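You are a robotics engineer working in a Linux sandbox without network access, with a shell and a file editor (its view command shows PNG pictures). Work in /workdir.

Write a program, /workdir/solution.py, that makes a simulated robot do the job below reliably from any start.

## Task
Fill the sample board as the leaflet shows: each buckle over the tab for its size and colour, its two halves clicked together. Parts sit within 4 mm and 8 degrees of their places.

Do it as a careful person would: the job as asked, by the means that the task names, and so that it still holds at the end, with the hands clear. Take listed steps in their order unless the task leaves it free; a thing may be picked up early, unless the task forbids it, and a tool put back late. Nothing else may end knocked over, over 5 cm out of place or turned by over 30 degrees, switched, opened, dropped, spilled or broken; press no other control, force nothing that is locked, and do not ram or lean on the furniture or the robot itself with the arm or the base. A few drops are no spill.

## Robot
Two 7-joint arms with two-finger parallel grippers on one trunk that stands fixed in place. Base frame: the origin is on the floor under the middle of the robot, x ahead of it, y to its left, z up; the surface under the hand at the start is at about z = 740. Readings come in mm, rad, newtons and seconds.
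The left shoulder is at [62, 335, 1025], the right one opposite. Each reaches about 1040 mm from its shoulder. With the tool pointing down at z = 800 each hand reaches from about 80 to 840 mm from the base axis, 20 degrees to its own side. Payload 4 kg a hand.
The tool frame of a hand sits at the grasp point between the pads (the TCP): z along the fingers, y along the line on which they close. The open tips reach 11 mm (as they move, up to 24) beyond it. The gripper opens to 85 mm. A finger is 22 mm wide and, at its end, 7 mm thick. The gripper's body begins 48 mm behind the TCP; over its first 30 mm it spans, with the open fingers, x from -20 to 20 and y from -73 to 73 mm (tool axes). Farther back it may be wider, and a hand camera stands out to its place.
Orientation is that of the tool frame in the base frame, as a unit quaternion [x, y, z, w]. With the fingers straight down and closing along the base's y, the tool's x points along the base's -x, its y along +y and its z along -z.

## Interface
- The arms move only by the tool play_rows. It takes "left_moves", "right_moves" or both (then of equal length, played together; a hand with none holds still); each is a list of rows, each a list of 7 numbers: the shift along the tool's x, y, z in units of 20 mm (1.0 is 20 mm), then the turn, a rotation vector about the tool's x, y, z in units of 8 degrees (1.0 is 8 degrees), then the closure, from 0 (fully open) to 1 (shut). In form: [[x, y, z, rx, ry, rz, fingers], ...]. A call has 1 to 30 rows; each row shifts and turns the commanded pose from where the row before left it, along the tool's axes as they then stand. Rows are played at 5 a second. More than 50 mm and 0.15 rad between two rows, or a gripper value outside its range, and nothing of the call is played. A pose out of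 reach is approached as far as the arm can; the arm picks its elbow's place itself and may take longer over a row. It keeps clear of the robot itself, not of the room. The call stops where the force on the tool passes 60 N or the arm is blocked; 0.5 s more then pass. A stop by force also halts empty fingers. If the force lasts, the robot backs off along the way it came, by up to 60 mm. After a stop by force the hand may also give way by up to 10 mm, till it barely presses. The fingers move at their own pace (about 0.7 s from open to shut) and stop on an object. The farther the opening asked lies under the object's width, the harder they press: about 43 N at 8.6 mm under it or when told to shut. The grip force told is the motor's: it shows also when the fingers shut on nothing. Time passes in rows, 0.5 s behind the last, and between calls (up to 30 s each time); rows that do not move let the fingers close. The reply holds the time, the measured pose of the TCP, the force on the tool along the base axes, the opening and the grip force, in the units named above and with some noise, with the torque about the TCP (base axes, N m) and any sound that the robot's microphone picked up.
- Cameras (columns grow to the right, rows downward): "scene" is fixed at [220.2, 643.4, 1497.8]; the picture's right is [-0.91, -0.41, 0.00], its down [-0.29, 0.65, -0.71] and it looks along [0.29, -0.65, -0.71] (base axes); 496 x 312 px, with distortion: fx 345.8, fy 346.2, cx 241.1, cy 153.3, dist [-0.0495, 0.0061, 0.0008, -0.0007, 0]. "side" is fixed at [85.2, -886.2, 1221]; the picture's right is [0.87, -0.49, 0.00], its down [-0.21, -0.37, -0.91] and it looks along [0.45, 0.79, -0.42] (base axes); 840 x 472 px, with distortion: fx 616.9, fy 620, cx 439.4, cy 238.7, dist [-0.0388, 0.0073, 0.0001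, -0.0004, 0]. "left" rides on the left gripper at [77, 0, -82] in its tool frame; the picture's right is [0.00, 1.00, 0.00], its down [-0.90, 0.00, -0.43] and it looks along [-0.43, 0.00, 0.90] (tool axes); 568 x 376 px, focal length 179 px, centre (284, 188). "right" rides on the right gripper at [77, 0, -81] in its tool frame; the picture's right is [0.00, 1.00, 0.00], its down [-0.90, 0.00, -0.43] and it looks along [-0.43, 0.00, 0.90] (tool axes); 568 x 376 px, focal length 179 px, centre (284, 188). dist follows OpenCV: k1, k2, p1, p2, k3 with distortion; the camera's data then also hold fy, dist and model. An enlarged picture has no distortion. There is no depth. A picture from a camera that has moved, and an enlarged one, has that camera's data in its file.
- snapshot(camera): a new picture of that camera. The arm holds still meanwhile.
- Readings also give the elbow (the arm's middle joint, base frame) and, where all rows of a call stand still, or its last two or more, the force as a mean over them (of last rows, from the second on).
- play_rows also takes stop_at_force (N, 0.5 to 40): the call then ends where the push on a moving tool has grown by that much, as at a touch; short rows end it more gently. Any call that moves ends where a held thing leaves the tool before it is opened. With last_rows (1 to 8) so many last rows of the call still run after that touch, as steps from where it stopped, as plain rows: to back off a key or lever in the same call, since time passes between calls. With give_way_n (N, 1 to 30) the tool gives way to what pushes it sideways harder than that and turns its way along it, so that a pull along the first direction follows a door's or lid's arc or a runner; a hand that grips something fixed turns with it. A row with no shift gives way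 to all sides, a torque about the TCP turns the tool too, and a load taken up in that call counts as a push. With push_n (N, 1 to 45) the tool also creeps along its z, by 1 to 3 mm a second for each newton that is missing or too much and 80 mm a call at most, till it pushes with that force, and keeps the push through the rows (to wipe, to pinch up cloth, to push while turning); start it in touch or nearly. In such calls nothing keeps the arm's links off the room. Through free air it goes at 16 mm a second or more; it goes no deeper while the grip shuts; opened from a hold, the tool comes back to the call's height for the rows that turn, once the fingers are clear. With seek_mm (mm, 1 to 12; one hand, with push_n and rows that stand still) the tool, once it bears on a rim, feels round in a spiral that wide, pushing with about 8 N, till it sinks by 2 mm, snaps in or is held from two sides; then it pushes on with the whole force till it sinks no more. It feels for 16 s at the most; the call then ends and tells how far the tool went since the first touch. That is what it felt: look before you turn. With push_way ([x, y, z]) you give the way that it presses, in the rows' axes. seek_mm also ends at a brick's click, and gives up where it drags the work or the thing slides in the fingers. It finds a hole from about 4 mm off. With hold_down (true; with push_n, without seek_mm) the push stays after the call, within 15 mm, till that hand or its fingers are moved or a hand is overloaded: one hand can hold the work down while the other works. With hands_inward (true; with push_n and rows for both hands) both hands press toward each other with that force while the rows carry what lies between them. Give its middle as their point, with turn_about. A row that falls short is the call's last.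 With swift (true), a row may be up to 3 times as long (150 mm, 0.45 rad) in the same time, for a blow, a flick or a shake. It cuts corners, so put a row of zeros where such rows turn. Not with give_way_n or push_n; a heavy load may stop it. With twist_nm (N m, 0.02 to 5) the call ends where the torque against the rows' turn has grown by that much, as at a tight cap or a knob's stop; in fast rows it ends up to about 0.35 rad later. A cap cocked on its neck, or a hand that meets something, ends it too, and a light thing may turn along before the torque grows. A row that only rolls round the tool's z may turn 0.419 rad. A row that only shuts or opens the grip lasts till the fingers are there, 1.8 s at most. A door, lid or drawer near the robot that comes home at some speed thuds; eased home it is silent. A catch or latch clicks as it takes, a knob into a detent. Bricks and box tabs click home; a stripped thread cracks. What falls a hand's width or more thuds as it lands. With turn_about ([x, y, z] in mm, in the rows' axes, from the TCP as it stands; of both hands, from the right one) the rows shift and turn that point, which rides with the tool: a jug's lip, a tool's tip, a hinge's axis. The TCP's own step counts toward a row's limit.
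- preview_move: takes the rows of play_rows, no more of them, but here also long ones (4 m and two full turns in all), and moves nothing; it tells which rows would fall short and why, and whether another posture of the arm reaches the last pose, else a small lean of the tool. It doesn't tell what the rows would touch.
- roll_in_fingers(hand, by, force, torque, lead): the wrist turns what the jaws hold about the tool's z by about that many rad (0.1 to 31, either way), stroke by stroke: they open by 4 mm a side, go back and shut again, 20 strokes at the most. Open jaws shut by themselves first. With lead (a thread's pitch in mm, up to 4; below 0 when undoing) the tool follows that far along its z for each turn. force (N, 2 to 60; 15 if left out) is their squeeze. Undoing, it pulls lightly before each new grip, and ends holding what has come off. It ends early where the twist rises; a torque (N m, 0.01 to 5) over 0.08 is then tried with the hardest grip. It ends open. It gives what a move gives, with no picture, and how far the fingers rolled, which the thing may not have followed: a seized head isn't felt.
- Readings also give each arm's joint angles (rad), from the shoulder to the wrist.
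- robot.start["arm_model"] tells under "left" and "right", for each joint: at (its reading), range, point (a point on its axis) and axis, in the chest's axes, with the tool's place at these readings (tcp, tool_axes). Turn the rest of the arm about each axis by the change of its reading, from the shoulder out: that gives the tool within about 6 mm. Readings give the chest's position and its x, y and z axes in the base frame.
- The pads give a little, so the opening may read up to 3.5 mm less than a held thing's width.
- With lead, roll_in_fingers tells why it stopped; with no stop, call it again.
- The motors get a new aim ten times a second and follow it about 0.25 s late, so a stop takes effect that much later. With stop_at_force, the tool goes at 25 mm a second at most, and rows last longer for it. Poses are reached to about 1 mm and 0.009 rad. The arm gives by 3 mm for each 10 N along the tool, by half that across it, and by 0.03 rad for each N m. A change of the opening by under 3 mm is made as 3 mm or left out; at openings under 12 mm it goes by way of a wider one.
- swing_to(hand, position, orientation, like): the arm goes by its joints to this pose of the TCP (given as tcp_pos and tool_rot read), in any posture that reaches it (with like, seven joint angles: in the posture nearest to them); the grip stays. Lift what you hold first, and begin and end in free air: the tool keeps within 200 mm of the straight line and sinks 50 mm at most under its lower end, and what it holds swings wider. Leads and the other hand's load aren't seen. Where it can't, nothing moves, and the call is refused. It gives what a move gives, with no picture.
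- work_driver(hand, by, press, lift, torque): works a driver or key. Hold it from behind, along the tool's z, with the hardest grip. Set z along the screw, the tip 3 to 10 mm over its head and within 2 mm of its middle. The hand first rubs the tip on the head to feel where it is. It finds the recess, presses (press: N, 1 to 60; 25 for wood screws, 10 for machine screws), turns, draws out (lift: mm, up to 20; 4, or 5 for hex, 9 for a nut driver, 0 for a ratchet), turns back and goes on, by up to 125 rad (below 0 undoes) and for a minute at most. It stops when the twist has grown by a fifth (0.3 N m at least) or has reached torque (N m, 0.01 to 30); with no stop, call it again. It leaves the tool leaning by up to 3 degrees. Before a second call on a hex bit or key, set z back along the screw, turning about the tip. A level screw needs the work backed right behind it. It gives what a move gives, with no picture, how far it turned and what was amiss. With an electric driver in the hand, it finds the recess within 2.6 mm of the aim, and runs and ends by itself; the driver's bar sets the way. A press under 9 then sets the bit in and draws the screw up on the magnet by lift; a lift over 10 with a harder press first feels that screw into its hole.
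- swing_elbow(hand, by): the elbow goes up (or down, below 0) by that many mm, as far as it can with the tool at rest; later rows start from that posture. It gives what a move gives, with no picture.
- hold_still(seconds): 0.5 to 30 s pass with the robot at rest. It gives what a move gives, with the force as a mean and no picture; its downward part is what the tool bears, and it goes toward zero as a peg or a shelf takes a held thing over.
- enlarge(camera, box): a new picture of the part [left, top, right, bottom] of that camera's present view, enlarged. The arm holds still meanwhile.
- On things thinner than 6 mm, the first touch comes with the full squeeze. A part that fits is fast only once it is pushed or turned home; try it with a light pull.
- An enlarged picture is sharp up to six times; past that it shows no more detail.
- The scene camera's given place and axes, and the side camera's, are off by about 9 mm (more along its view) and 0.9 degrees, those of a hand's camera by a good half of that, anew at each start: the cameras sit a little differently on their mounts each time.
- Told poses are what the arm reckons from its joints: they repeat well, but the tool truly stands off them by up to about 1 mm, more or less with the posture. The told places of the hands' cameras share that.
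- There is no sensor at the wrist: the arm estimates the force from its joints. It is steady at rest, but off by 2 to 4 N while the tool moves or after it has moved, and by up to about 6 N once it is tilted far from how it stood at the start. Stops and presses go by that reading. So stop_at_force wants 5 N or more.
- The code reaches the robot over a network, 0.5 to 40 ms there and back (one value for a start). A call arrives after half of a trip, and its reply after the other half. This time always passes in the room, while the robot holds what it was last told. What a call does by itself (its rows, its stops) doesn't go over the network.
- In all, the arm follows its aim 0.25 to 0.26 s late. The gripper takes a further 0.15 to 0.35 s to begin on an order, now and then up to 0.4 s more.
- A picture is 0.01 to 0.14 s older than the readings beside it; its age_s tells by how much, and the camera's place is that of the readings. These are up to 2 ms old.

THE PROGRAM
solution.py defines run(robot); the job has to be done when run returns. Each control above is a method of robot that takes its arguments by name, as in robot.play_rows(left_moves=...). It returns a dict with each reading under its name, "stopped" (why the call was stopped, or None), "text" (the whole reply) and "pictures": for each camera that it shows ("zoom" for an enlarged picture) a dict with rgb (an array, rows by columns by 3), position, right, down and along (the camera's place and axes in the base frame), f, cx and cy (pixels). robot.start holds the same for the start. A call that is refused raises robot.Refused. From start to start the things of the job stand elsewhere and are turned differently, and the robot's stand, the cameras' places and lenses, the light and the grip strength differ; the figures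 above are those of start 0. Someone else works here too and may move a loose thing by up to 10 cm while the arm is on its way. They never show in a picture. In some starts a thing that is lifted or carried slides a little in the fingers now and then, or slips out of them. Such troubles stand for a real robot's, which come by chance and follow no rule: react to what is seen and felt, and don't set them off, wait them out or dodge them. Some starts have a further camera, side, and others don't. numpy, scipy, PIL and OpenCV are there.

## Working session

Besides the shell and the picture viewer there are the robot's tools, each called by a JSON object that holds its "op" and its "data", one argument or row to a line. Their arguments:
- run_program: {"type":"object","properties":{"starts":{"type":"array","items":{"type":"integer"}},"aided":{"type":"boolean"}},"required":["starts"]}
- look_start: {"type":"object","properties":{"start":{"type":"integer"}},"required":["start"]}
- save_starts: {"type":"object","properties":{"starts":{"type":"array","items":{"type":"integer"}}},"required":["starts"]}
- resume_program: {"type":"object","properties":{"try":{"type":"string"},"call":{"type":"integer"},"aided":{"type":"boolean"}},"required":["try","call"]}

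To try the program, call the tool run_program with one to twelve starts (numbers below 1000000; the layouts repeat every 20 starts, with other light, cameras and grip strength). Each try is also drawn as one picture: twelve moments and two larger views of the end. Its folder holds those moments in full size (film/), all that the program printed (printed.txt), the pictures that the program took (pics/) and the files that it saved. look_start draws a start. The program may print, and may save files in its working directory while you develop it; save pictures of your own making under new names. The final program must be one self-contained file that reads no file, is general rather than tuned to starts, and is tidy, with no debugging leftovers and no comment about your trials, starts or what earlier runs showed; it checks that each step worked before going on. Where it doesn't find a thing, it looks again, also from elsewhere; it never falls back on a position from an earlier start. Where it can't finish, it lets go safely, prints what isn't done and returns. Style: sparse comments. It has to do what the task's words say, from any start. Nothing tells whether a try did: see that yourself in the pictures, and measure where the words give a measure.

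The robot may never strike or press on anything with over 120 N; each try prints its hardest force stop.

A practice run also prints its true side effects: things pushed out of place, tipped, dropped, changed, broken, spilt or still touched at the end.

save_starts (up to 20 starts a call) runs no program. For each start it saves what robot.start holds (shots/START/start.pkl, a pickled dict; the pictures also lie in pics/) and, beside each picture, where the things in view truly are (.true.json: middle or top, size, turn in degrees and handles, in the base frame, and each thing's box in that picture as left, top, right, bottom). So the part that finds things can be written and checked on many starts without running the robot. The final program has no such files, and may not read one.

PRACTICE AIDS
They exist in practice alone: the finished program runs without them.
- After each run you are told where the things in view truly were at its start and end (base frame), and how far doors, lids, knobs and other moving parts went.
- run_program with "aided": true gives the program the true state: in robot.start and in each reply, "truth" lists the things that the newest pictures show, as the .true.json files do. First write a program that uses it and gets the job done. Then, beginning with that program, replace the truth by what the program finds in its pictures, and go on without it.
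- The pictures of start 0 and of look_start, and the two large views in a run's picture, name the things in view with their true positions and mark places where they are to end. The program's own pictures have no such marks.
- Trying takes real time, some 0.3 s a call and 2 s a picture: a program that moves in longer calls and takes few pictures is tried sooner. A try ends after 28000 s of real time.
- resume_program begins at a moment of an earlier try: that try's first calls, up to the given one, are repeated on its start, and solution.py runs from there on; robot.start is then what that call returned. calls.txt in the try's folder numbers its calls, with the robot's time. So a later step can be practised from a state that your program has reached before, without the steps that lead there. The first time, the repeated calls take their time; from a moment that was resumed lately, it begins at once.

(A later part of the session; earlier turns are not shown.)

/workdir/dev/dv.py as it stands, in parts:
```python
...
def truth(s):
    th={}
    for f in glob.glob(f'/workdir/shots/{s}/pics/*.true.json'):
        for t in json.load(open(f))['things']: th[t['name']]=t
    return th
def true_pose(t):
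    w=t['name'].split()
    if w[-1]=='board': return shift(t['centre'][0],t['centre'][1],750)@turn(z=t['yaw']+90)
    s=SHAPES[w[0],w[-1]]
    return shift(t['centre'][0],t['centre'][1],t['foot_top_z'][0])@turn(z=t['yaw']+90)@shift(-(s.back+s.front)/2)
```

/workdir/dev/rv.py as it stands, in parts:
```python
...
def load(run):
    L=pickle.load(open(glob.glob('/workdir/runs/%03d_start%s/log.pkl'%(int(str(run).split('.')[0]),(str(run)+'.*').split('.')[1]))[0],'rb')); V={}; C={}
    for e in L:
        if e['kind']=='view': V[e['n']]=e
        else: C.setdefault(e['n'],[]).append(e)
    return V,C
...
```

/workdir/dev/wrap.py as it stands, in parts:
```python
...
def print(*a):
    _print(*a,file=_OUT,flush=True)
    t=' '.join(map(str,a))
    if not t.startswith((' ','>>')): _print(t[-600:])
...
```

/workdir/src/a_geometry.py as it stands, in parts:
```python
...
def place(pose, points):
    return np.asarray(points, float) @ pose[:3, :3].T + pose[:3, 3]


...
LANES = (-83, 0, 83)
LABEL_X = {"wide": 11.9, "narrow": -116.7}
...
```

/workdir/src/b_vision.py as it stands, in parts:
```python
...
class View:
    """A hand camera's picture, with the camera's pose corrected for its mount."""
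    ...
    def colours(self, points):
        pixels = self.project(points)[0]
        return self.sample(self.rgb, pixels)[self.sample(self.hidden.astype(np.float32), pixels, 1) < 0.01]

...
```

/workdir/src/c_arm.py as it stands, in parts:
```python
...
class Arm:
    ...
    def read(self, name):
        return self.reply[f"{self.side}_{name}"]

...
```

```bash
cd /workdir && cat src/d_task.py
```

```text
# Parts and grips

class Grip(namedtuple("Grip", "x y sideways span room")):
    """Where the fingers take a part, in its axes; room is the gap beside each open finger."""

    def hand(self, arm, lean, clear=2.5):
        """The hand's pose in the part's axes, with the fingertips that far above the ground."""
        clear += 11 * abs(np.sin(np.radians(lean)))
        yaw = 0 if self.sideways else 90 * arm.outward
        return shift(self.x, self.y, clear) @ turn(z=yaw) @ turn(y=-lean) @ shift(z=tip_reach(self.span))

    @property
    def opening(self):
        return self.span + 2 * self.room

    def fingers(self):
        finger = [box(-12.5, 12.5, self.span / 2, self.opening / 2 + 8.5, 0, 0)]
        return moved(finger + moved(finger, MIRROR), shift(self.x, self.y) @ turn(z=0 if self.sideways else 90))


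class Part:
    def __init__(self, size, colour, kind, lane):
        self.size, self.colour, self.kind = size, colour, kind
        self.shape = shape = SHAPES[size, kind]
        self.seat = shift(MOUTH_X[size], lane)
        self.lay_by = self.seat @ shift(-50 if kind == "body" else -shape.front - 13)
        self.mate = self.pose = None
        self.lost, self.done = True, False
        self.tries = 0
        self.blocked = []

        if kind == "body":
            x, others, front = shape.front - 11, (shape.front - 1, 5, -2), shape.front
        else:
            x, others, front = -14, (-22, -6, -31, 2), shape.front - (5 if size == "wide" else 0)
        self.usual_grips = [Grip(x, 0, True, shape.width, room) for room in (8, 3)]
        self.other_grips = [Grip(x, 0, True, shape.width, 3) for x in others]
        self.other_grips.insert(2, Grip((shape.back + front) / 2, 0, False, front - shape.back, 3))

    def __str__(self):
        return f"{self.size} {self.colour} {self.kind}"

    def pieces(self):
        return moved(self.shape.pieces, self.pose)

    def middle(self):
        return place(self.pose, ((self.shape.back + self.shape.front) / 2, 0, 0))

    def bounds(self, margin):
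        s = self.shape
        half = s.width / 2 + margin
        return place(self.pose, box(s.back - margin, s.front + margin, -half, half, 0, s.height)[0])


def gap_between(clip, body):
    """How far the clip still has to go into the body; None unless it lies in line with it."""
    x, y, z, *angles = to_vector(inv(body.pose) @ clip.pose)
    in_line = -clip.shape.front - 22 < x < 2 and abs(y) < 6 and abs(z) < 2.5 and np.linalg.norm(angles) < 9
    return -x if in_line else None


# The bench: where things are

class Bench:
    def __init__(self, robot):
        self.arms = [Arm(robot, "left"), Arm(robot, "right")]
        self.active = self.arms[1]
        self.board = self.home = None
        self.parts = []

    def use(self, arm):
        for other in self.arms:
            if other is not arm and not near(other.rest, other.pose, 20, 20):
                other.move(other.rest)
        self.active = arm

    def arms_for(self, point):
        return sorted(self.arms, key=lambda arm: np.linalg.norm(arm.shoulder - point) - 60 * (arm is self.active))

    def find_board(self, arm):
        for x, y in ((450, 60), (380, -80), (540, 150), (400, 200)):
            arm.move(arm.within_reach(shift(x, y * arm.outward, 1010)))
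            view = arm.look()
            seen = fit_board(view, search_board(view, TABLE_Z + BOARD_THICKNESS), LOOSE_BOARD)
            if seen.support > 0.6 and seen.count > 120:
                return level(seen.pose, seen.pose[2, 3])
        raise Setback("the sample board was not found")

    def calibrate(self, arm):
        """Looks at the board from several sides to learn how the camera sits on the hand."""
        self.use(arm)
        for _ in range(3):
            board = self.find_board(arm) if self.board is None else self.board
            views, fits = [], []
            for yaw, roll, pitch in ((0, 0, 12), (0, 0, -18), (45, -22, 0), (90, 0, 0), (160, 0, 8), (60, 18, 0)):
                hand = turn(z=yaw * arm.outward) @ turn(roll * arm.outward, pitch)
                aim = place(hand @ CAMERA_IN_HAND, (0, -45, 235))
                hand = shift(*board[:2, 3] - aim[:2], board[2, 3] + max(-aim[2], 130)) @ hand
                arm.move(arm.within_reach(hand))
                view = arm.look()
                seen = fit_board(view, board, LOOSE_BOARD, reaches=(12, 8, 5, 3, 2, 2))
                if seen.support < 0.7:
                    seen = fit_board(view, search_board(view, board[2, 3]), LOOSE_BOARD)
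                if seen.support > 0.7 and seen.count > 120:
                    views.append(view)
                    fits.append(seen)
            self.board = None
            if len(views) >= 4:
                mount, board, scatter = calibrate(views, fits)
                if scatter < 0.8:
                    arm.mount, self.board = mount, board
                    for view in views:
                        view.camera = view.told @ mount
                    arm.white = board_white(views, board)
                    return views[0]
        raise Setback(f"the {arm.side} camera could not be calibrated")

    def prepare(self):
        for arm in self.arms:
            if abs(arm.read("joint angles")[6] - EASY_POSTURE[6]) > 2:
                arm.swing(arm.rest)
        for arm in reversed(self.arms):
            view = self.calibrate(arm)
        self.home = self.board
        for size in SIZES:
            lanes = list(zip(label_colours(view, self.board, size), LANES))
            bodies, clips = ([Part(size, colour, kind, lane) for colour, lane in lanes] for kind in ("body", "clip"))
            for body, clip in zip(bodies, clips):
                body.mate, clip.mate = clip, body
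            self.parts += bodies + clips

    def grounds(self):
        """Heights of the trays, the board and the table."""
        return self.home[2, 3] + np.array([TRAY_THICKNESS - BOARD_THICKNESS, 0, -BOARD_THICKNESS])

    def before_leaflet(self, pose):
        x, y = (inv(self.home) @ pose)[:2, 3]
        return -260 < x < 165 and abs(y) < 520

    def on_board(self, part):
        return part.pose is not None and all(abs(place(inv(self.board), part.middle())[:2]) < BOARD_HALF)

    def neighbours(self, part, point, distance=100):
        return [other for other in self.parts
                if other is not part and not other.lost and np.linalg.norm(other.middle() - point) < distance]

    def note_board(self, pose):
        board = level(pose, self.board[2, 3])
        for part in filter(self.on_board, self.parts):
            part.pose = board @ inv(self.board) @ part.pose
        self.board = board

    def see_board(self, arm, held=()):
        """The board's pose as this hand sees it now; None if the hand had to go and look for it."""
        view = arm.look()
        clutter = [*held, *moved(TABS, self.board), *pieces_of(self.neighbours(None, self.board[:3, 3], 250))]
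        seen = fit_board(view, self.board, (5, 5, 1, 0.4, 0.4, 2), clutter)
        if seen.support < 0.7 or seen.count < 40:
            self.note_board(self.find_board(arm))
            return None
        self.note_board(seen.pose)
        return seen.pose

    def recognise(self, view, part, guess):
        """Fits the part near the guess; if it is there, its pose is noted."""
        behind = pieces_of(self.neighbours(part, guess[:3, 3]))
        ground = min(self.grounds(), key=lambda z: abs(z - guess[2, 3]))
        seen = fit_part(view, part.shape, part.colour, level(guess, ground), (6, 6, 0.7, 0.3, 0.3, 8), 4, behind)
        if seen.support < 0.75:
            free = fit_part(view, part.shape, part.colour, guess, (6, 6, 8, 12, 12, 8), 6, behind)
            seen = free if free.support > seen.support + 0.1 else seen
        found = seen.support > 0.6 and colour_of(view, part.shape.pieces, seen.pose) == part.colour
        if found:
            part.pose = seen.pose
        part.lost = not found
        return found

    def survey(self, spot, reach=150):
        """Looks down on a spot and notes the lost parts that lie around it."""
        arm = self.arms_for(spot)[0]
        self.use(arm)
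        arm.move(arm.within_reach(shift(spot[0] + 25, spot[1], spot[2] + 165)), opening=OPEN)
        view = arm.look(spot + box(-reach, reach, -reach, reach, 0, 0)[0])
        for colour in COLOURS:
            lost = [part for part in self.parts if part.lost and part.colour == colour]
            known = pieces_of(part for part in self.parts if part.done)
            patches = search_parts(view, colour, spot, self.grounds()[0], reach, known) if lost else []
            for part in lost:
                guesses = [] if part.pose is None else [part.pose]
                guesses += likely_poses(patches, (part.size, part.kind))[:2]
                for guess in filter(self.before_leaflet, guesses):
                    if self.recognise(view, part, guess):
                        break

    def search(self, part):
        if self.on_board(part):
            self.note_board(self.find_board(self.active))
        trays = [(-20, y) for y in ((280, -280) if part.kind == "body" else (-280, 280))]
        others = [(0, 0)] + [(x, y) for y in (150, -150, 380, -380) for x in (-110, 60)]
        spots = [place(self.home, (x, y, 0)) for x, y in trays + others]
        if part.pose is not None:
            spots.insert(0, np.r_[part.middle()[:2], self.home[2, 3]])
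        for spot in spots:
            self.survey(spot)
            if not part.lost:
                part.blocked = []
                return
        raise Setback(f"the {part} was not found")

    def seated(self, body):
        return not body.lost and near(self.board @ body.seat, body.pose, 3.5, 5)

    def free_grips(self, part):
        """The grips that leave the fingers clear of other parts and of the tabs."""
        obstacles = moved(TABS, self.board) + pieces_of(self.neighbours(part, part.middle()))
        if part.pose[2, 3] < self.board[2, 3] - 5:
            obstacles += moved([box(-BOARD_HALF[0], BOARD_HALF[0], -BOARD_HALF[1], BOARD_HALF[1], 0, 0)], self.board)
        grips = [grip for grip in part.usual_grips + part.other_grips if grip not in part.blocked]
        return [grip for grip in grips if not overlap(moved(grip.fingers(), part.pose), obstacles)] or grips


def pieces_of(parts):
    return [piece for part in parts for piece in part.pieces()]


# The job

LOOSE_BOARD = (10, 10, 6, 1.5, 1.5, 3)
HOVER = 42
CARRY = 30
LEANS = (0, 4, 8, 12, 16, 20, 24, -8, -16)
TRIES = 8


class Job(Bench):
    def plan(self, part, choices):
        """The first of the choices (grip, clearance, spot on the board) that an arm can reach."""
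        for grip, clear, spot in choices:
            for lean in LEANS:
                for arm in self.arms_for(part.middle()):
                    hand = grip.hand(arm, lean, clear)
                    poses = (part.pose @ hand, self.board @ spot @ hand)
                    if all(arm.reaches(raised(pose, up)) for pose in poses for up in (0, HOVER)):
                        return arm, grip, hand, spot
        raise Setback(f"the {part} is out of reach")

    def approach(self, part, choose, others=()):
        """Brings a hand over the part and has a close look at it and the others."""
        for _ in range(5):
            if part.lost:
                self.search(part)
            arm, grip, hand, spot = self.plan(part, choose())
            self.use(arm)
            expected = part.pose
            arm.move(raised(expected @ hand, HOVER), opening=grip.opening)
            view = arm.look(np.vstack([each.bounds(15) for each in (part, *others)]))
            if self.recognise(view, part, expected) and near(expected, part.pose, 6, 6):
                for other in others:
                    if not self.recognise(view, other, other.pose):
                        raise Setback(f"the {other} is not where it was")
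                return arm, grip, hand, spot
        raise Setback(f"the {part} could not be made out")

    def reach_down(self, arm, goal, height):
        """Lowers the open fingers past a thing of that height; tells whether they got there."""
        arm.align(raised(goal, height + 3))
        if arm.feel(goal, 3):
            short = arm.pose[2, 3] - goal[2, 3]
            arm.move(raised(arm.pose, 2 if short < 3 else 10), 5)
            return short < 3
        return True

    def take(self, arm, part, grip, hand):
        if not self.reach_down(arm, part.pose @ hand, part.shape.height - 2):
            part.blocked.append(grip)
            raise Setback(f"a finger met something beside the {part}")
        arm.grip(grip.span - 10)
        if not arm.holds(grip.span):
            part.blocked.append(grip)
            raise Setback(f"the {part} was not gripped")
        return inv(arm.pose) @ part.pose

    def let_go(self, arm, opening):
        arm.grip(opening)
        arm.move(raised(arm.pose, HOVER), 12)

    def carry(self, arm, part, grip, held, spot):
        """Takes the held part to over a spot on the board; gives the board's pose as seen from there."""
        for _ in range(3):
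            arm.move(raised(self.board @ spot @ inv(held), CARRY), 25)
            if not arm.holds(grip.span):
                raise Setback(f"the {part} slipped out")
            board = self.see_board(arm, moved(part.shape.pieces, arm.pose @ held))
            if board is not None:
                return board
        raise Setback("the sample board could not be made out")

    def see_held(self, arm, part, held):
        """The part's pose in the hand, or None."""
        part.pose = arm.pose @ held
        view = arm.look(part.bounds(14))
        seen = fit_part(view, part.shape, part.colour, view.hand @ held, (4, 2, 1, 1, 2, 1.5), 4)
        if seen.support < 0.85:
            free = fit_part(view, part.shape, part.colour, view.hand @ held, (8, 2, 8, 1, 12, 1.5), 9)
            seen = max(seen, free, key=lambda each: each.support)
        if seen.support < 0.7:
            return None
        held = inv(view.hand) @ seen.pose
        arm.centre_on(inv(view.hand) @ seen.pose @ shift(part.usual_grips[0].x))
        return held, view.hand

    def onto_tab(self, arm, body, grip, held):
        """Lowers the held body over its tab; tells whether it got down to the board."""
        for nudge in (0, 0, 1.5, -1.5):
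            board = self.carry(arm, body, grip, held, body.seat)
            sight = self.see_held(arm, body, held)
            if sight is None or not near(held, sight[0], 9, 8):
                return False
            held, hand = sight
            goal = arm.pose @ inv(hand) @ board @ body.seat @ shift(nudge) @ inv(held)
            if not arm.reaches(raised(goal, -10)) and not arm.reaches(shift(-8) @ goal):
                return False
            arm.align(raised(goal, TAB_HEIGHT + 3))
            arm.feel(raised(goal, -1.5))
            if arm.pose[2, 3] - goal[2, 3] < 3:
                return True
            arm.move(raised(arm.pose, 10), 5)
        return False

    def bring(self, part):
        """Puts a body over its tab; a clip, or a body that is badly held, goes to its lay-by."""
        def choose():
            grips = self.free_grips(part)
            direct = [grip for grip in grips if grip in part.usual_grips and part.kind == "body"]
            return [(grip, 2.5, part.seat) for grip in direct] + [(grip, 2.5, part.lay_by) for grip in grips]

        arm, grip, hand, spot = self.approach(part, choose)
        if part.kind == "body" and self.seated(part):
            return
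        held = self.take(arm, part, grip, hand)
        part.lost = True
        try:
            arm.move(raised(arm.pose, CARRY), 10)
            if spot is part.lay_by or not self.onto_tab(arm, part, grip, held):
                spot = part.lay_by
                board = self.carry(arm, part, grip, held, spot)
                arm.feel(raised(board @ spot @ inv(held), -1.5), 2.5)
        finally:
            part.pose = arm.pose @ held
        part.pose, part.lost, part.blocked = self.board @ spot, False, []
        self.let_go(arm, grip.opening)
        if spot is part.seat:
            self.recognise(arm.look(part.bounds(15)), part, part.pose)

    def slide_in(self, clip, body):
        """Slides the clip along the board into the body until its barbs meet resistance."""
        arm, grip, hand, _ = self.approach(clip, lambda: [(clip.usual_grips[0], 2.5, clip.seat)], [body])
        if gap_between(clip, body) is None or not self.seated(body):
            return
        self.take(arm, clip, grip, hand)
        view = arm.look(np.vstack([clip.bounds(8), body.bounds(8)]))
        if not self.recognise(view, clip, clip.pose):
            raise Setback(f"the {clip} could not be made out")
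        arm.centre_on(inv(view.hand) @ clip.pose @ shift(grip.x))
        z = self.board[2, 3]
        hand = raised(inv(level(clip.pose, z)) @ arm.pose, 0.3)
        entry = clip.shape.front + 3
        for gap in (entry - 13, -1):
            expected = body.pose
            if not self.recognise(view, body, expected) or not near(expected, body.pose, 4, 5):
                raise Setback(f"the {clip} did not enter its body")
            mouth = level(body.pose, z)
            now = gap_between(clip, body) or entry
            if now > gap:
                arm.align(mouth @ shift(-min(now, entry)) @ hand)
                arm.feel(mouth @ shift(-gap) @ hand)
                clip.pose = level(arm.pose @ inv(hand), z)
            if gap > 0:
                view = arm.look(np.vstack([clip.bounds(8), body.bounds(8)]))
        self.let_go(arm, grip.opening)

    def pinch(self, clip, body):
        """Presses the halves together from both ends; tells whether they are closed."""
        length = body.shape.front - clip.shape.back
        grip = Grip(body.shape.front - length / 2, 0, False, length, (OPEN - length) / 2)
        arm, _, hand, _ = self.approach(body, lambda: [(grip, 5.5, body.seat)], [clip])
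        gap = gap_between(clip, body)
        if gap is None or gap > 2.4 or not self.seated(body):
            return False
        mouth = level(body.pose, self.board[2, 3])
        for nudge in (0, 1, -1, 2, -2):
            if self.reach_down(arm, mouth @ shift(nudge - gap / 2) @ hand, body.shape.height - 8):
                break
        else:
            raise Setback(f"the fingers did not get past the {body}")
        arm.sounds.clear()
        for squeeze in (6, 12):
            arm.grip(length - squeeze)
            clicked = any("snap" in sound for sound in arm.sounds)
            if clicked:
                break
        self.let_go(arm, OPEN)
        view = arm.look(np.vstack([clip.bounds(12), body.bounds(12)]))
        if not (self.recognise(view, body, body.pose) and self.recognise(view, clip, clip.pose)):
            raise Setback(f"the {clip} could not be made out")
        gap = gap_between(clip, body)
        return gap is not None and gap < (1.2 if clicked else 0.6)

    def advance(self, part):
        """Takes the next step with a part; tells whether the part is done."""
        if part.kind == "body":
            self.bring(part)
            return self.seated(part)
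        body = part.mate
        for each in (body, part):
            if each.lost:
                self.search(each)
        if not self.seated(body):
            self.note_board(self.find_board(self.active))
            body.done = False
        elif gap_between(part, body) is None:
            self.bring(part)
        elif gap_between(part, body) > 2.4:
            self.slide_in(part, body)
        else:
            return self.pinch(part, body)
        return False

    def recover(self):
        """Sets down whatever is held and takes the hand up from the bench."""
        arm = self.active
        opening = arm.read("opening")
        if arm.holds(opening):
            arm.feel(raised(arm.pose, min(0, self.grounds()[2] + 22 - arm.pose[2, 3])), 3)
        arm.grip(opening + 8)
        arm.move(raised(arm.pose, HOVER), 12)

    def inspect(self):
        """Checks every buckle once more from above the board."""
        arm = self.arms_for(self.board[:3, 3])[0]
        self.use(arm)
        for _ in range(2):
            arm.move(arm.within_reach(self.board @ shift(40, 0, 150)), opening=OPEN)
            if self.see_board(arm) is not None:
                break
        for size in SIZES:
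            row = [part for part in self.parts if part.size == size and part.done]
            view = arm.look(np.vstack([part.bounds(8) for part in row])) if row else None
            for part in row:
                part.done = self.recognise(view, part, part.pose) and near(self.board @ part.seat, part.pose, 4, 6)

    def next_part(self):
        waiting = (part for part in self.parts if not part.done and part.tries < 2 * TRIES)
        return next((part for part in waiting if part.kind == "body" or part.mate.done), None)

    def work(self):
        self.prepare()
        for _ in range(3):
            while part := self.next_part():
                part.tries += 1
                try:
                    part.done = self.advance(part)
                except Setback as setback:
                    print(f"Trying again: {setback}")
                    self.recover()
            self.inspect()
            if not self.next_part():
                break
        self.use(None)
        print("Not done:", ", ".join(str(part) for part in self.parts if not part.done))


def run(robot):
    Job(robot).work()
```

```bash
cd /workdir && cat dev/wrap.py dev/rv.py; ls; ls runs dev
```

```text
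# ---- development wrapper
import pickle as _pk, time as _time, traceback as _tb, zlib as _z
np.set_printoptions(precision=2,suppress=True,linewidth=200)
_OUT=open('trace.txt','w'); _print=print
def print(*a):
    _print(*a,file=_OUT,flush=True)
    t=' '.join(map(str,a))
    if not t.startswith((' ','>>')): _print(t[-600:])
_LOG=[]; _S={'n':0,'t':0,'truth':{}}
def _v(p): return None if p is None else ' '.join('%.1f'%x for x in to_vector(p))
_view_init=View.__init__
def _vi(self,picture,mount,opening,white=None):
    _view_init(self,picture,mount,opening,white); _S['n']+=1; self.n=_S['n']
    pic={k:v for k,v in picture.items() if k!='rgb'}; pic['png']=cv2.imencode('.png',np.asarray(picture['rgb']))[1]
    _LOG.append(dict(kind='view',n=self.n,pic=pic,mount=mount.copy(),opening=opening,white=white,truth=_S.get('last')))
View.__init__=_vi
def _logged(name,show):
    f=globals()[name]
    def g(view,*a,**k):
        r=f(view,*a,**k); _LOG.append(dict(kind=name,n=view.n,a=a,k=k,r=tuple(r) if name.startswith('fit') and 0 else (r.pose,r.support,r.count) if name.startswith('fit') else r)); print('    #%d'%view.n,name,show(a,r)); return r
    globals()[name]=g
_logged('fit_board',lambda a,r:'%s | d %s | s %.2f n %d'%(_v(r.pose),_v(inv(a[0])@r.pose),r.support,r.count))
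_logged('fit_part',lambda a,r:'%s %s | d %s | s %.2f n %d'%(a[1],_v(r.pose),_v(inv(a[2])@r.pose),r.support,r.count))
_logged('search_parts',lambda a,r:a[0]+' '+' ; '.join('%s %.2f (%d %d)'%(max(p,key=lambda k:p[k][0]),max(v[0] for v in p.values()),*max(p.values(),key=lambda v:v[0])[1][:2,3]) for p in r))
_cal=calibrate
def calibrate(v,f):
    r=_cal(v,f); print('  CAL mount',_v(r[0]),'board',_v(r[1]),'scatter %.2f'%r[2],len(v)); return r
def _trace(cls,name,show):
    f=getattr(cls,name)
    def g(self,*a,**k):
        if show is None: print('>>',name,*[str(x) for x in a if isinstance(x,Part)],'t=%.0f'%_S['t'],'call',_S.get('calls'))
        r=f(self,*a,**k)
        if show: print('   ',self.side[0],name,show(self,a,r))
        return r
    setattr(cls,name,g)
for _n in 'calibrate survey search bring slide_in pinch recover inspect topple find_board'.split():
    if hasattr(Job,_n): _trace(Job,_n,None)
_trace(Arm,'feel',lambda s,a,r:'%s off %s F %s'%(r,_v(inv(a[0])@s.pose),s.read('wrist_force')))
_trace(Arm,'align',lambda s,a,r:'off %s'%_v(inv(a[0])@s.pose))
_trace(Arm,'grip',lambda s,a,r:'%.0f -> %s N %s z %.1f F %s'%(a[0],s.read('opening'),s.read('grip_force'),s.pose[2,3],s.read('wrist_force')))
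_trace(Arm,'swing',lambda s,a,r:'%s %s'%(_v(s.pose),s.read('joint angles')))
_plan=Job.plan
def _pl(self,part,ch):
    r=_plan(self,part,ch); print('    plan',r[0].side,tuple(r[1]),'tilt %.0f'%tilt(r[2]),'seat' if r[3] is part.seat else 'layby'); return r
Job.plan=_pl
_trace(Arm,'centre_on',lambda s,a,r:_v(a[0]))
_look=Arm.look
def _lk(self,*a,**k):
    v=_look(self,*a,**k); _LOG[-1].update(side=self.side,tcp=self.pose); return v
Arm.look=_lk
class _R:
    def __init__(s,r): s.r=r; s.start=r.start; s.Refused=r.Refused
    def __getattr__(s,n):
        def g(**k):
            _S['calls']=_S.get('calls',0)+1
            r=getattr(s.r,n)(**k); _S['t']=r.get('time_s',_S['t'])
            if r.get('truth') is not None and r.get('pictures'): _S['last']=r['truth']
            if r.get('heard'): print('    HEARD',r['heard'])
            if r.get('stopped') and 'as was asked' not in r['stopped']: print('    STOPPED',r['stopped'])
            if 'out of reach' in r.get('text',''): print('    REACH',r['text'][:200].replace('\n',' '))
            return r
        return g
_run=run
def run(robot):
    t=_time.time()
    try: _run(_R(robot))
    except Exception: print(_tb.format_exc())
    print('END sim %.0f real %.0f pictures %d calls %s'%(_S['t'],_time.time()-t,_S['n'],_S.get('calls')))
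    _pk.dump(_LOG,open('log.pkl','wb'))
exec(open('/workdir/dev/dv.py').read())
def load(run):
    L=pickle.load(open(glob.glob('/workdir/runs/%03d_start%s/log.pkl'%(int(str(run).split('.')[0]),(str(run)+'.*').split('.')[1]))[0],'rb')); V={}; C={}
    for e in L:
        if e['kind']=='view': V[e['n']]=e
        else: C.setdefault(e['n'],[]).append(e)
    return V,C
def mkview(e):
    p=dict(e['pic']); p['rgb']=cv2.imdecode(p['png'],1); return View(p,e['mount'],e['opening'],e['white'])
def replay(v,cs):
    return [globals()[c['kind']](v,*c['a'],**c['k']) for c in cs if c['kind'].startswith('fit')]
if __name__=='__main__' and sys.argv[0].endswith('rv.py'):
    ims=[]
    for a in sys.argv[1:]:
        if ':' in a: run,a=a.split(':'); V,C=load(run)
        col=a.lstrip('0123456789'); n=int(a[:len(a)-len(col)]); v=mkview(V[n])
        if col in COLOURS: ims.append(cv2.putText(np.dstack([v.likeness(col)*255]*3).astype(np.uint8),a,(4,18),0,.55,(255,255,0),2))
        else: ims.append(draw(v,[] if col else replay(v,[c for c in C.get(n,[]) if c['kind']!='fit_part' or c['a'][3][4]<5]),1,text=f'{run}:{a}'))
    sheet(ims,'/workdir/dev/a.png',min(3,len(ims)))
dev
pics
runs
shots
solution.py
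src
start0
dev:
a.png
b.png
c.png
cal0.pkl
col.py
d.png
dv.py
exp1.py
exp2.py
exphead.py
g0.py
lib0.py
m_left_0.png
m_left_10.png
m_right_0.png
m_right_10.png
m_scene_0.png
m_scene_10.png
mk.sh
mont.py
reach.py
rv.py
t1.py
t10.py
t11.py
t2.py
t3.py
t4.py
t5.py
t6.py
t7.py
t8.py
t9.py
v_001_zoom.png
v_003_left.png
v_006_zoom.png
v_010_zoom.png
v_013_zoom.png
wrap.py

runs:
002_start0
003_start0
004_start0
005_start0
006_start0
009_start0
010_start1
010_start12
010_start2
010_start3
011_start1
```

```bash
cd /workdir && cat dev/dv.py dev/t8.py; cat dev/exp2.py; cat runs/011_start1/trace.txt | head -60; ls runs/011_start1 runs/010_start1; nproc; free -g
```

```text
import sys,pickle,json,glob,time,os
_src=''.join(open(f).read() for f in sorted(glob.glob('/workdir/src/*.py')))
exec(compile(_src,'core','exec'))
np.set_printoptions(precision=2,suppress=True,linewidth=170)
def draw(view,fits=(),k=2,hidden=True,text=''):
    im=cv2.resize(np.clip(view.rgb,0,255).astype(np.uint8),None,fx=k,fy=k,interpolation=cv2.INTER_CUBIC)
    if hidden:
        cs,_=cv2.findContours(cv2.resize(view.hidden,None,fx=k,fy=k),cv2.RETR_LIST,cv2.CHAIN_APPROX_NONE); cv2.drawContours(im,cs,-1,(0,120,255),1)
    for f in fits:
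        if f is None or f.found is None: continue
        p=view.project(place(f.pose,f.edges.points))[0]+f.edges.pads[:,None]*f.edges.normals
        for q,ok in zip(p,f.found): cv2.circle(im,tuple(np.round((q+.5)*k-.5).astype(int).tolist()),1,(0,255,0) if ok else (255,0,255),-1)
    cv2.putText(im,text,(4,18),0,.55,(255,255,0),2)
    return im
def sheet(ims,name,cols=3):
    ims=list(ims)
    while len(ims)%cols: ims.append(ims[0]*0)
    cv2.imwrite(name,np.vstack([np.hstack(ims[i:i+cols]) for i in range(0,len(ims),cols)])[...,::-1])
def truth(s):
    th={}
    for f in glob.glob(f'/workdir/shots/{s}/pics/*.true.json'):
        for t in json.load(open(f))['things']: th[t['name']]=t
    return th
def true_pose(t):
    w=t['name'].split()
    if w[-1]=='board': return shift(t['centre'][0],t['centre'][1],750)@turn(z=t['yaw']+90)
    s=SHAPES[w[0],w[-1]]
    return shift(t['centre'][0],t['centre'][1],t['foot_top_z'][0])@turn(z=t['yaw']+90)@shift(-(s.back+s.front)/2)
exec(open('/workdir/dev/dv.py').read())
R=[]
for s in range(60):
    th=truth(s); st=pickle.load(open(f'shots/{s}/start.pkl','rb'))
    if 'buckle sample board' not in th: th=truth(s%20)
    B=true_pose(th['buckle sample board']); out=''
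    for h in('left','right'):
        v=View(st['pictures'][h],np.eye(4),85); t0=time.time()
        b=search_board(v,750); f=fit_board(v,b,(10,10,6,1.5,1.5,3),reaches=(6,4,3,2,2))
        d=to_vector(inv(B)@f.pose); R.append(np.r_[d,f.support,f.count])
        if f.support<.9 or abs(d[:3]).max()>12: print(s,h,d,f.support,f.count)
R=np.array(R); print(R.std(0),abs(R).max(0),R.min(0))
def _run(robot):
    j=Job(robot); L,R=j.arms; L.swing(L.rest)
    B=shift(565,120,750)
    for p in (B@shift(0,-20,170), B@shift(0,-20,150)@turn(z=-90), B@shift(0,-83,55), shift(560,-155,915), shift(560,-153,815), shift(466,-239,815)):
        R.move(R.within_reach(p)); R.look(); R.look(place(R.pose,box(-40,60,-40,40,-66,-60)[0]))
    R.robot.hold_still(seconds=5); R.look()
    R.move(R.rest); L.move(L.within_reach(B@shift(0,0,170))); L.look(); L.look()
    l swing 380.5 450.0 1030.3 0.1 0.2 -0.0 [-1.349, 0.742, -1.775, 1.77, 0.723, 1.564, 2.637]
END sim 44 real 25 pictures 15 calls 25
runs/010_start1:
calls.txt
film
film.png
log.pkl
pics
printed.txt
solution.py
trace.txt

runs/011_start1:
calls.txt
film
film.png
log.pkl
pics
printed.txt
solution.py
trace.txt
2
               total        used        free      shared  buff/cache   available
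Mem:               3           0           3           0           0           3
Swap:              0           0           0
```

```bash
cd /workdir && cat runs/010_start2/trace.txt | cut -c1-170 | head -150
```

```text
>> calibrate t=0 call None
>> find_board t=3 call 1
    #1 fit_board 617.6 15.7 750.3 -0.5 0.1 -0.4 | d -0.0 0.8 0.3 -0.5 0.1 -0.4 | s 0.99 n 383
    #2 fit_board 617.5 16.8 749.4 -0.4 -0.1 -0.4 | d -0.1 1.1 -0.9 -0.4 -0.1 0.1 | s 1.00 n 413
    #3 fit_board 617.2 17.7 750.6 -0.1 0.0 -0.5 | d -0.4 2.0 0.3 -0.1 0.0 -0.0 | s 1.00 n 408
    #4 fit_board 615.4 17.0 749.5 -0.1 0.2 -0.3 | d -2.2 1.2 -0.8 -0.1 0.2 0.1 | s 0.97 n 384
    #5 fit_board 613.5 17.8 750.3 -0.0 0.2 -0.4 | d -4.0 2.0 0.0 -0.0 0.2 0.0 | s 1.00 n 419
    #6 fit_board 613.3 20.6 749.7 0.3 0.0 -0.3 | d -4.3 4.8 -0.6 0.3 0.0 0.1 | s 1.00 n 410
    #7 fit_board 615.4 16.4 750.1 -0.2 0.1 -0.4 | d -2.2 0.7 -0.2 -0.2 0.1 0.0 | s 1.00 n 363
  CAL mount 0.4 -1.7 -0.7 -0.0 0.4 -0.3 board 615.5 19.4 750.0 0.0 0.0 0.1 scatter 0.18 6
>> calibrate t=25 call 15
    #8 fit_board 614.5 17.9 743.9 -0.7 -0.4 0.5 | d -1.0 -1.5 -6.1 -0.7 -0.4 0.5 | s 1.00 n 422
    #9 fit_board 617.5 17.7 743.2 -0.8 -0.3 0.1 | d 2.0 -1.7 -6.8 -0.8 -0.3 0.0 | s 1.00 n 411
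    #10 fit_board 618.4 16.6 744.5 -0.4 -0.7 0.5 | d 2.9 -2.8 -5.5 -0.4 -0.7 0.4 | s 0.96 n 392
    #11 fit_board 617.6 19.6 743.3 0.3 -0.8 0.3 | d 2.1 0.2 -6.7 0.3 -0.8 0.3 | s 1.00 n 418
    #12 fit_board 617.7 21.5 743.6 0.8 -0.1 0.4 | d 2.2 2.0 -6.3 0.8 -0.1 0.4 | s 1.00 n 423
    #13 fit_board 616.0 19.9 744.4 -0.0 -0.9 0.3 | d 0.4 0.4 -5.6 -0.0 -0.9 0.2 | s 1.00 n 388
  CAL mount -1.0 3.9 -5.0 0.3 0.6 0.6 board 615.8 19.8 749.2 0.0 0.0 0.1 scatter 0.19 6
>> bring wide teal body t=51 call 28
>> search wide teal body t=51 call 28
>> survey t=51 call 28
    #14 search_parts teal ('wide', 'body') 0.84 (540 216) ; ('narrow', 'body') 0.85 (625 389)
    #14 fit_part teal 540.3 215.0 746.9 -0.0 -0.0 4.7 | d -0.5 -1.0 -0.3 -0.0 -0.0 4.7 | s 0.71 n 125
    #14 fit_part teal 540.7 214.1 744.5 -0.8 -1.1 5.1 | d -0.1 -1.9 -2.7 -0.8 -1.1 5.1 | s 0.77 n 135
    #14 fit_part teal 625.0 386.8 747.1 -0.0 -0.0 4.8 | d -0.6 -3.0 -0.1 -0.0 -0.0 4.8 | s 0.99 n 82
    #14 fit_part teal 640.9 387.9 747.1 0.0 0.0 -174.6 | d 1.3 0.2 -0.0 -0.0 0.0 -4.6 | s 0.54 n 38
    #14 fit_part teal 641.3 388.3 746.7 -3.2 2.5 -174.1 | d 0.9 -0.1 -0.4 -1.8 -2.0 -4.2 | s 0.58 n 40
    #14 search_parts red ('wide', 'body') 0.84 (527 381) ; ('narrow', 'body') 0.84 (640 224)
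    #14 fit_part red 526.8 378.7 747.0 -0.0 -0.0 4.7 | d -0.3 -2.4 -0.2 -0.0 -0.0 4.7 | s 0.84 n 153
    #14 fit_part red 638.5 223.0 747.1 -0.0 -0.0 4.6 | d -2.1 -1.8 -0.0 -0.0 -0.0 4.6 | s 0.91 n 73
    #14 fit_part red 654.5 222.9 747.1 -0.0 0.0 -171.0 | d 2.6 -0.0 -0.0 -0.0 -0.0 -1.0 | s 0.49 n 31
    #14 fit_part red 655.1 223.7 746.2 -1.4 3.3 -173.7 | d 1.9 -0.7 -1.0 -2.2 -0.7 -3.7 | s 0.52 n 35
    #14 search_parts black ('narrow', 'body') 0.83 (533 298) ; ('wide', 'body') 0.84 (633 302)
    #14 fit_part black 631.6 304.9 747.1 0.0 0.0 4.8 | d -1.7 2.4 -0.1 0.0 0.0 -5.2 | s 0.97 n 109
    #14 fit_part black 654.3 307.3 747.2 0.0 -0.0 -176.0 | d 1.3 0.0 0.0 0.0 0.0 4.0 | s 0.59 n 51
    #14 fit_part black 654.4 306.9 747.2 0.9 -5.5 -177.3 | d 1.2 0.4 -0.0 3.6 0.6 2.6 | s 0.64 n 53
    #14 fit_part black 533.5 296.6 747.3 -0.0 -0.0 4.7 | d 0.4 -1.9 0.1 -0.0 -0.0 4.7 | s 0.88 n 123
    plan left (41, 0, True, 46, 8) tilt 16 seat
    #15 fit_part teal 540.7 215.0 747.0 0.0 0.0 4.7 | d 0.3 -0.0 -0.2 0.0 0.0 -0.0 | s 0.85 n 158
    l align off -0.2 -0.1 0.0 0.0 0.1 0.0
    l feel False off 0.4 0.1 0.1 0.0 0.1 0.0 F [0.7, 2.3, 0.5]
    l grip 36 -> 46.7 N 30.4 z 774.1 F [-0.1, 1.2, 1.1]
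    #16 fit_board 615.6 19.8 749.0 0.0 -0.0 0.0 | d -0.3 -0.0 -0.1 0.0 -0.0 -0.0 | s 1.00 n 172
    #17 fit_part teal 673.7 -63.6 780.0 -0.4 -0.5 0.3 | d 1.4 0.0 0.1 0.0 -0.1 -0.0 | s 0.02 n 3
    #17 fit_part teal 672.7 -63.8 780.2 -0.6 -1.1 0.5 | d 0.4 -0.1 0.3 -0.1 -0.8 0.2 | s 0.04 n 6
    #18 fit_board 615.4 20.0 749.4 -0.0 -0.0 0.0 | d -0.2 0.2 0.2 -0.0 -0.0 0.0 | s 0.96 n 197
    l feel True off -0.4 0.4 1.3 0.2 0.1 0.2 F [-0.1, 1.8, 1.2]
    l grip 62 -> 62.3 N 0.1 z 776.2 F [0.1, 2.3, 0.5]
>> bring wide teal body t=78 call 44
    plan right (41, 0, True, 46, 8) tilt 4 seat
    #19 fit_part teal 621.6 -63.2 749.3 0.0 -0.0 0.1 | d 1.1 -0.1 0.2 0.0 -0.0 0.0 | s 0.47 n 90
    #19 fit_part teal 622.5 -63.1 746.5 3.0 -3.0 1.0 | d 2.0 -0.1 -2.7 3.0 -3.0 1.0 | s 0.51 n 97
>> search wide teal body t=87 call 47
>> find_board t=87 call 47
    #20 fit_board 615.4 19.4 750.3 0.2 0.0 0.0 | d 0.4 -1.5 0.3 0.2 0.0 0.0 | s 0.96 n 369
>> survey t=90 call 49
    #21 search_parts teal ('wide', 'body') 0.85 (659 -64) ; ('narrow', 'clip') 0.76 (549 -176)
    #21 fit_part teal 622.1 -62.6 749.2 -0.0 -0.0 -0.2 | d 1.7 1.0 0.0 -0.0 -0.0 -0.2 | s 0.40 n 65
    #21 fit_part teal 620.7 -66.3 741.4 -4.3 -4.6 3.8 | d 0.3 -2.7 -7.7 -4.3 -4.6 3.8 | s 0.38 n 63
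    #21 fit_part teal 657.9 -63.0 747.5 -0.0 -0.0 5.6 | d -1.4 1.6 0.3 -0.0 -0.0 -4.4 | s 0.83 n 95
    #21 fit_part teal 550.8 -175.6 747.6 -0.0 0.0 -4.1 | d 0.8 0.5 0.4 -0.0 0.0 -4.1 | s 0.70 n 185
    #21 fit_part teal 551.4 -174.1 750.3 1.4 0.9 -4.5 | d 1.5 2.0 3.1 1.4 0.9 -4.5 | s 0.77 n 200
    #21 search_parts red ('narrow', 'body') 0.23 (617 4) ; ('wide', 'clip') 0.80 (653 -183)
    #21 fit_part red 653.2 -182.9 747.4 -0.0 -0.1 -4.0 | d -0.7 0.7 0.3 -0.0 -0.1 -4.0 | s 0.84 n 225
    #21 fit_part red 640.4 -178.7 747.2 -0.0 -0.0 88.9 | d 1.4 -0.2 -0.0 -0.0 -0.0 -1.1 | s 0.60 n 49
    #21 fit_part red 641.0 -179.7 745.6 -5.3 -8.3 90.0 | d 0.4 -0.8 -1.6 -8.6 -1.9 0.1 | s 0.64 n 58
    #21 search_parts black 
    plan right (5, 0, True, 46, 3) tilt 0 layby
    #22 fit_part teal 656.6 -63.1 749.5 -0.0 -0.2 5.8 | d -1.3 -0.0 2.4 -0.0 -0.2 0.2 | s 0.85 n 158
    r align off 0.1 -0.2 0.1 -0.2 -0.0 0.3
    r feel False off 0.3 0.1 -0.1 -0.2 -0.0 -0.2 F [-0.7, -1.8, -0.3]
    r grip 36 -> 46.1 N 29.2 z 774.2 F [-1.0, -1.6, -0.1]
    #23 fit_board 615.3 19.8 750.1 -0.1 -0.1 0.1 | d -0.1 0.4 0.9 -0.1 -0.1 0.1 | s 1.00 n 273
    r feel False off 0.4 -0.3 1.0 -0.2 -0.1 -0.0 F [0.5, -1.4, -0.8]
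    r grip 52 -> 51.9 N 0.0 z 773.5 F [0.4, -1.2, -0.8]
>> bring wide teal body t=114 call 65
    plan right (41, 0, True, 46, 8) tilt 4 seat
    #24 fit_part teal 621.3 -64.2 749.8 -0.0 -0.0 0.0 | d 0.9 -1.0 0.6 -0.0 -0.0 -0.1 | s 0.89 n 169
    r align off 0.2 -0.4 0.2 0.2 0.2 -0.0
    r feel False off -0.1 0.1 -0.2 -0.1 -0.1 -0.0 F [-0.9, 1.5, -0.6]
    r grip 36 -> 46.1 N 31.0 z 774.8 F [-0.7, 1.6, -0.5]
    #25 fit_board 615.3 19.7 750.0 -0.1 -0.1 0.1 | d 0.0 -0.1 0.8 -0.1 -0.1 -0.0 | s 0.99 n 185
    #26 fit_part teal 670.7 -63.8 779.9 0.1 -0.0 0.1 | d -0.5 0.1 -0.2 0.1 -0.2 -0.0 | s 0.99 n 141
    r centre_on -0.6 0.1 -25.0 0.1 3.9 -0.0
    r align off -0.1 0.3 0.1 -0.2 -0.2 0.2
    r feel False off 0.7 -0.0 1.4 -0.2 -0.2 0.1 F [1.1, 1.0, 2.2]
    r grip 62 -> 62.3 N 0.2 z 773.8 F [0.0, 0.7, 0.2]
    #27 fit_part teal 671.0 -63.3 749.9 0.0 0.0 0.1 | d 0.6 -0.1 0.8 0.0 0.0 0.1 | s 0.92 n 176
>> bring wide red body t=136 call 83
    plan left (41, 0, True, 46, 8) tilt 8 seat
    #28 fit_part red 527.2 378.5 747.0 0.0 0.0 4.7 | d 0.4 -0.2 -0.2 0.0 0.0 0.0 | s 0.85 n 161
    l align off -0.1 0.1 -0.2 -0.0 0.0 -0.1
    l feel False off 0.3 0.6 0.2 -0.0 -0.1 -0.1 F [0.0, 0.2, 1.2]
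    l grip 36 -> 46.1 N 29.3 z 773.0 F [-1.0, 0.0, 1.1]
    #29 fit_board 615.5 19.6 749.1 0.0 -0.1 0.0 | d 0.2 -0.1 -0.1 0.0 -0.1 -0.0 | s 1.00 n 210
    #30 fit_part red 671.8 20.3 778.8 0.3 -0.2 -0.0 | d -0.5 0.5 0.3 0.1 -0.3 -0.2 | s 0.99 n 141
    l centre_on -1.3 -0.3 -25.6 0.1 7.8 -0.1
    l align off 0.7 -0.3 0.6 0.2 -0.3 0.0
    l feel False off 0.7 -0.3 1.0 -0.1 0.1 0.0 F [-0.7, 0.1, 2.1]
    l grip 62 -> 62.3 N 0.1 z 773.6 F [-1.0, 1.0, -0.5]
    #31 fit_part red 670.4 19.9 749.0 0.0 -0.0 -0.1 | d -0.2 0.3 -0.2 0.0 -0.0 -0.1 | s 0.86 n 162
>> bring wide black body t=167 call 102
    plan left (41, 0, True, 46, 8) tilt 0 seat
    #32 fit_part black 631.2 305.0 747.0 -0.0 0.0 4.7 | d -0.5 0.2 -0.2 -0.0 0.0 -0.1 | s 0.90 n 169
    l align off -0.6 -0.7 0.0 0.1 -0.0 -0.4
    l feel False off -0.5 0.8 -0.6 -0.2 -0.4 0.1 F [-0.3, 0.1, 3.1]
    l grip 36 -> 46.1 N 29.5 z 770.9 F [0.4, 0.6, 2.4]
    #33 fit_board 615.4 19.6 748.9 0.0 -0.0 0.0 | d -0.1 0.1 -0.2 0.0 -0.0 -0.0 | s 1.00 n 185
    #34 fit_part black 670.1 102.5 779.1 0.1 -0.2 0.0 | d -0.3 0.8 0.1 0.2 -0.3 -0.1 | s 0.99 n 145
    l centre_on -0.0 -0.0 -23.6 0.4 0.1 -0.2
    l align off -0.1 0.0 0.0 0.1 -0.0 0.0
    l feel False off 0.4 -0.1 1.4 -0.1 0.3 0.0 F [-1.1, 1.2, 5.0]
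    l grip 62 -> 62.3 N 0.2 z 772.2 F [0.1, 0.7, 0.5]
    #35 fit_part black 670.6 102.6 749.2 -0.0 0.0 0.0 | d 0.2 -0.0 0.0 -0.0 0.0 0.0 | s 0.93 n 175
>> search wide teal clip t=191 call 119
>> survey t=191 call 119
    #36 search_parts teal ('wide', 'clip') 0.75 (647 -265) ; ('narrow', 'clip') 0.70 (550 -172)
    #36 fit_part teal 646.9 -264.3 747.3 -0.0 -0.0 -4.0 | d -0.4 0.9 0.1 -0.0 -0.0 -4.0 | s 0.86 n 158
    #36 search_parts red ('narrow', 'clip') 0.65 (544 -257) ; ('wide', 'clip') 0.79 (653 -182)
    #36 fit_part red 544.5 -257.0 747.3 -0.0 0.0 -3.8 | d -0.1 0.7 0.1 -0.0 0.0 -3.8 | s 0.73 n 181
    #36 fit_part red 544.6 -256.5 749.3 3.4 0.7 -4.2 | d -0.0 1.2 2.1 3.4 0.7 -4.2 | s 0.82 n 203
    #36 search_parts black ('narrow', 'clip') 0.64 (642 -346) ; ('wide', 'clip') 0.67 (538 -340)
    #36 fit_part black 538.9 -338.9 747.5 -0.0 0.0 -4.3 | d 0.3 1.3 0.3 -0.0 0.0 -4.3 | s 0.78 n 260
    #36 fit_part black 641.2 -346.5 747.3 -0.0 -0.0 -4.1 | d -0.9 -0.0 0.1 -0.0 -0.0 -4.1 | s 0.85 n 131
>> bring wide teal clip t=198 call 122
    plan right (-14, 0, True, 46, 8) tilt 0 layby
    #37 fit_part teal 646.9 -264.4 748.1 -0.0 0.1 -4.1 | d -0.0 -0.1 0.9 -0.0 0.1 -0.1 | s 0.90 n 314
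    r align off 0.3 -0.5 -0.4 -0.1 -0.0 -0.1
    r feel False off -0.4 0.0 0.1 0.3 0.4 0.4 F [0.5, 0.2, -1.0]
    r grip 36 -> 46.1 N 29.4 z 772.7 F [0.7, 0.6, -1.3]
    #38 fit_board 615.7 19.8 750.1 0.0 -0.0 0.1 | d 0.3 0.1 0.9 0.0 -0.0 0.0 | s 1.00 n 286
    r feel False off 0.1 -0.1 1.6 0.0 0.0 0.3 F [-0.4, -0.9, 2.6]
    r grip 62 -> 62.3 N 0.0 z 774.7 F [0.7, -0.1, -1.2]
>> slide_in wide teal clip wide teal body t=222 call 136
    plan right (-14, 0, True, 46, 8) tilt 0 seat
    #39 fit_part teal 623.8 -63.8 749.9 -0.0 0.0 0.6 | d 0.1 -0.6 0.8 -0.0 0.0 0.5 | s 0.92 n 265
    #39 fit_part teal 671.6 -63.2 749.9 -0.1 -0.2 0.1 | d 0.3 0.1 0.7 -0.1 -0.2 -0.0 | s 0.87 n 157
    r align off 1.0 0.3 0.2 0.4 0.3 0.1
    r feel False off -0.1 -0.4 0.2 0.3 -0.4 0.1 F [0.4, -1.6, -1.0]
    r grip 36 -> 46.1 N 29.1 z 774.6 F [0.7, -1.5, -0.9]
    #40 fit_part teal 623.9 -64.7 750.1 -0.1 -0.1 0.7 | d 0.0 -0.9 0.9 -0.1 -0.1 0.2 | s 0.94 n 185
    r centre_on -0.5 -0.1 -25.1 -0.3 0.3 -0.0
    #40 fit_part teal 671.6 -63.2 750.1 -0.0 -0.3 -0.0 | d -0.0 -0.0 0.9 -0.0 -0.3 -0.1 | s 0.98 n 164
    r align off 0.3 0.2 -0.2 0.1 0.0 -0.2
    r feel False off -0.5 0.1 0.1 -0.3 -0.2 0.2 F [0.3, 0.2, 0.1]
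    #41 fit_part teal 671.6 -63.3 750.0 -0.0 -0.3 0.1 | d -0.0 -0.1 0.8 -0.0 -0.3 0.1 | s 0.89 n 141
    r align off -0.0 0.1 -0.0 0.1 0.0 0.1
    r feel False off -1.3 0.4 0.1 0.0 0.2 -0.2 F [-2.9, -0.6, -0.4]
    r grip 62 -> 62.3 N 0.0 z 774.9 F [0.0, -0.7, -1.0]
>> pinch wide teal clip wide teal body t=248 call 155
```

```bash
cd /workdir && cat > dev/t12.py <<'EOF'
exec(open('/workdir/dev/dv.py').read())
R=[]
for s in range(60):
    th=truth(s); st=pickle.load(open(f'shots/{s}/start.pkl','rb'))
    if 'buckle sample board' not in th: th=truth(s%20)
    B=true_pose(th['buckle sample board'])
    for h in('left','right'):
        v=View(st['pictures'][h],np.eye(4),85)
        spots = place(B, [(x, y, 0) for x in (-135, -85, -10, 40, 70) for y in (-122, -42, 42, 122)])
        c=v.colours(spots)
        lab=v.colours(place(B,[(x,y+d,0) for x in LABEL_X.values() for y in LANES for d in range(-25,26,5)]))
        R.append((s,h,np.median(c,0) if len(c) else np.zeros(3),np.median(v.rgb.reshape(-1,3),0),(v.rgb.min(2)>248).mean(), np.percentile(lab.mean(1),20) if len(lab) else 0))
R.sort(key=lambda r:-r[3].mean())
for r in R[:14]+R[55:60]+R[-10:]: print(r[0],r[1],r[2].round(),r[3].round(),'%.2f %.0f'%r[4:])
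EOF
python dev/t12.py; python dev/rv.py 11.1:1x 2x 3x 5x 6x 7x 8x 9x 10x
```

```text
1 right [255. 255. 255.] [252. 254. 250.] 0.38 224
56 right [245. 233. 203.] [161. 156. 134.] 0.02 116
25 right [254. 239. 201.] [155. 147. 126.] 0.00 135
51 right [230. 213. 184.] [136. 138. 120.] 0.00 127
48 left [254. 255. 244.] [124. 146. 123.] 0.07 164
14 right [230. 217. 190.] [138. 134. 119.] 0.00 200
10 right [219. 210. 189.] [129. 136. 122.] 0.02 155
11 right [225. 215. 181.] [129. 139. 114.] 0.00 157
47 right [222. 209. 190.] [129. 131. 118.] 0.00 134
16 right [181. 171. 154.] [129. 124. 117.] 0.00 104
56 left [255. 255. 245.] [114. 137. 116.] 0.07 212
17 right [243. 230. 204.] [120. 132. 113.] 0.00 113
23 right [216. 207. 188.] [126. 125. 114.] 0.00 202
8 right [214. 209. 178.] [115. 135. 114.] 0.00 158
2 left [238. 235. 221.] [102. 109.  95.] 0.00 162
38 left [245. 235. 201.] [108. 109.  89.] 0.00 126
45 right [169. 165. 144.] [108. 106.  90.] 0.00 83
57 right [167. 168. 161.] [ 95. 106. 103.] 0.00 175
47 left [211. 212. 205.] [ 87. 112. 104.] 0.00 155
57 left [218. 208. 187.] [76. 90. 77.] 0.00 87
31 left [205. 195. 169.] [87. 85. 70.] 0.00 88
51 left [180. 178. 160.] [75. 89. 78.] 0.00 188
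42 left [187. 174. 154.] [85. 80. 69.] 0.00 137
30 left [197. 194. 172.] [74. 84. 72.] 0.00 92
55 left [185. 187. 170.] [70. 85. 75.] 0.00 120
35 left [201. 196. 175.] [81. 80. 68.] 0.00 93
45 left [192. 185. 155.] [73. 86. 70.] 0.00 127
20 left [200. 189. 174.] [66. 81. 69.] 0.00 97
16 left [178. 167. 147.] [67. 77. 66.] 0.00 109
```

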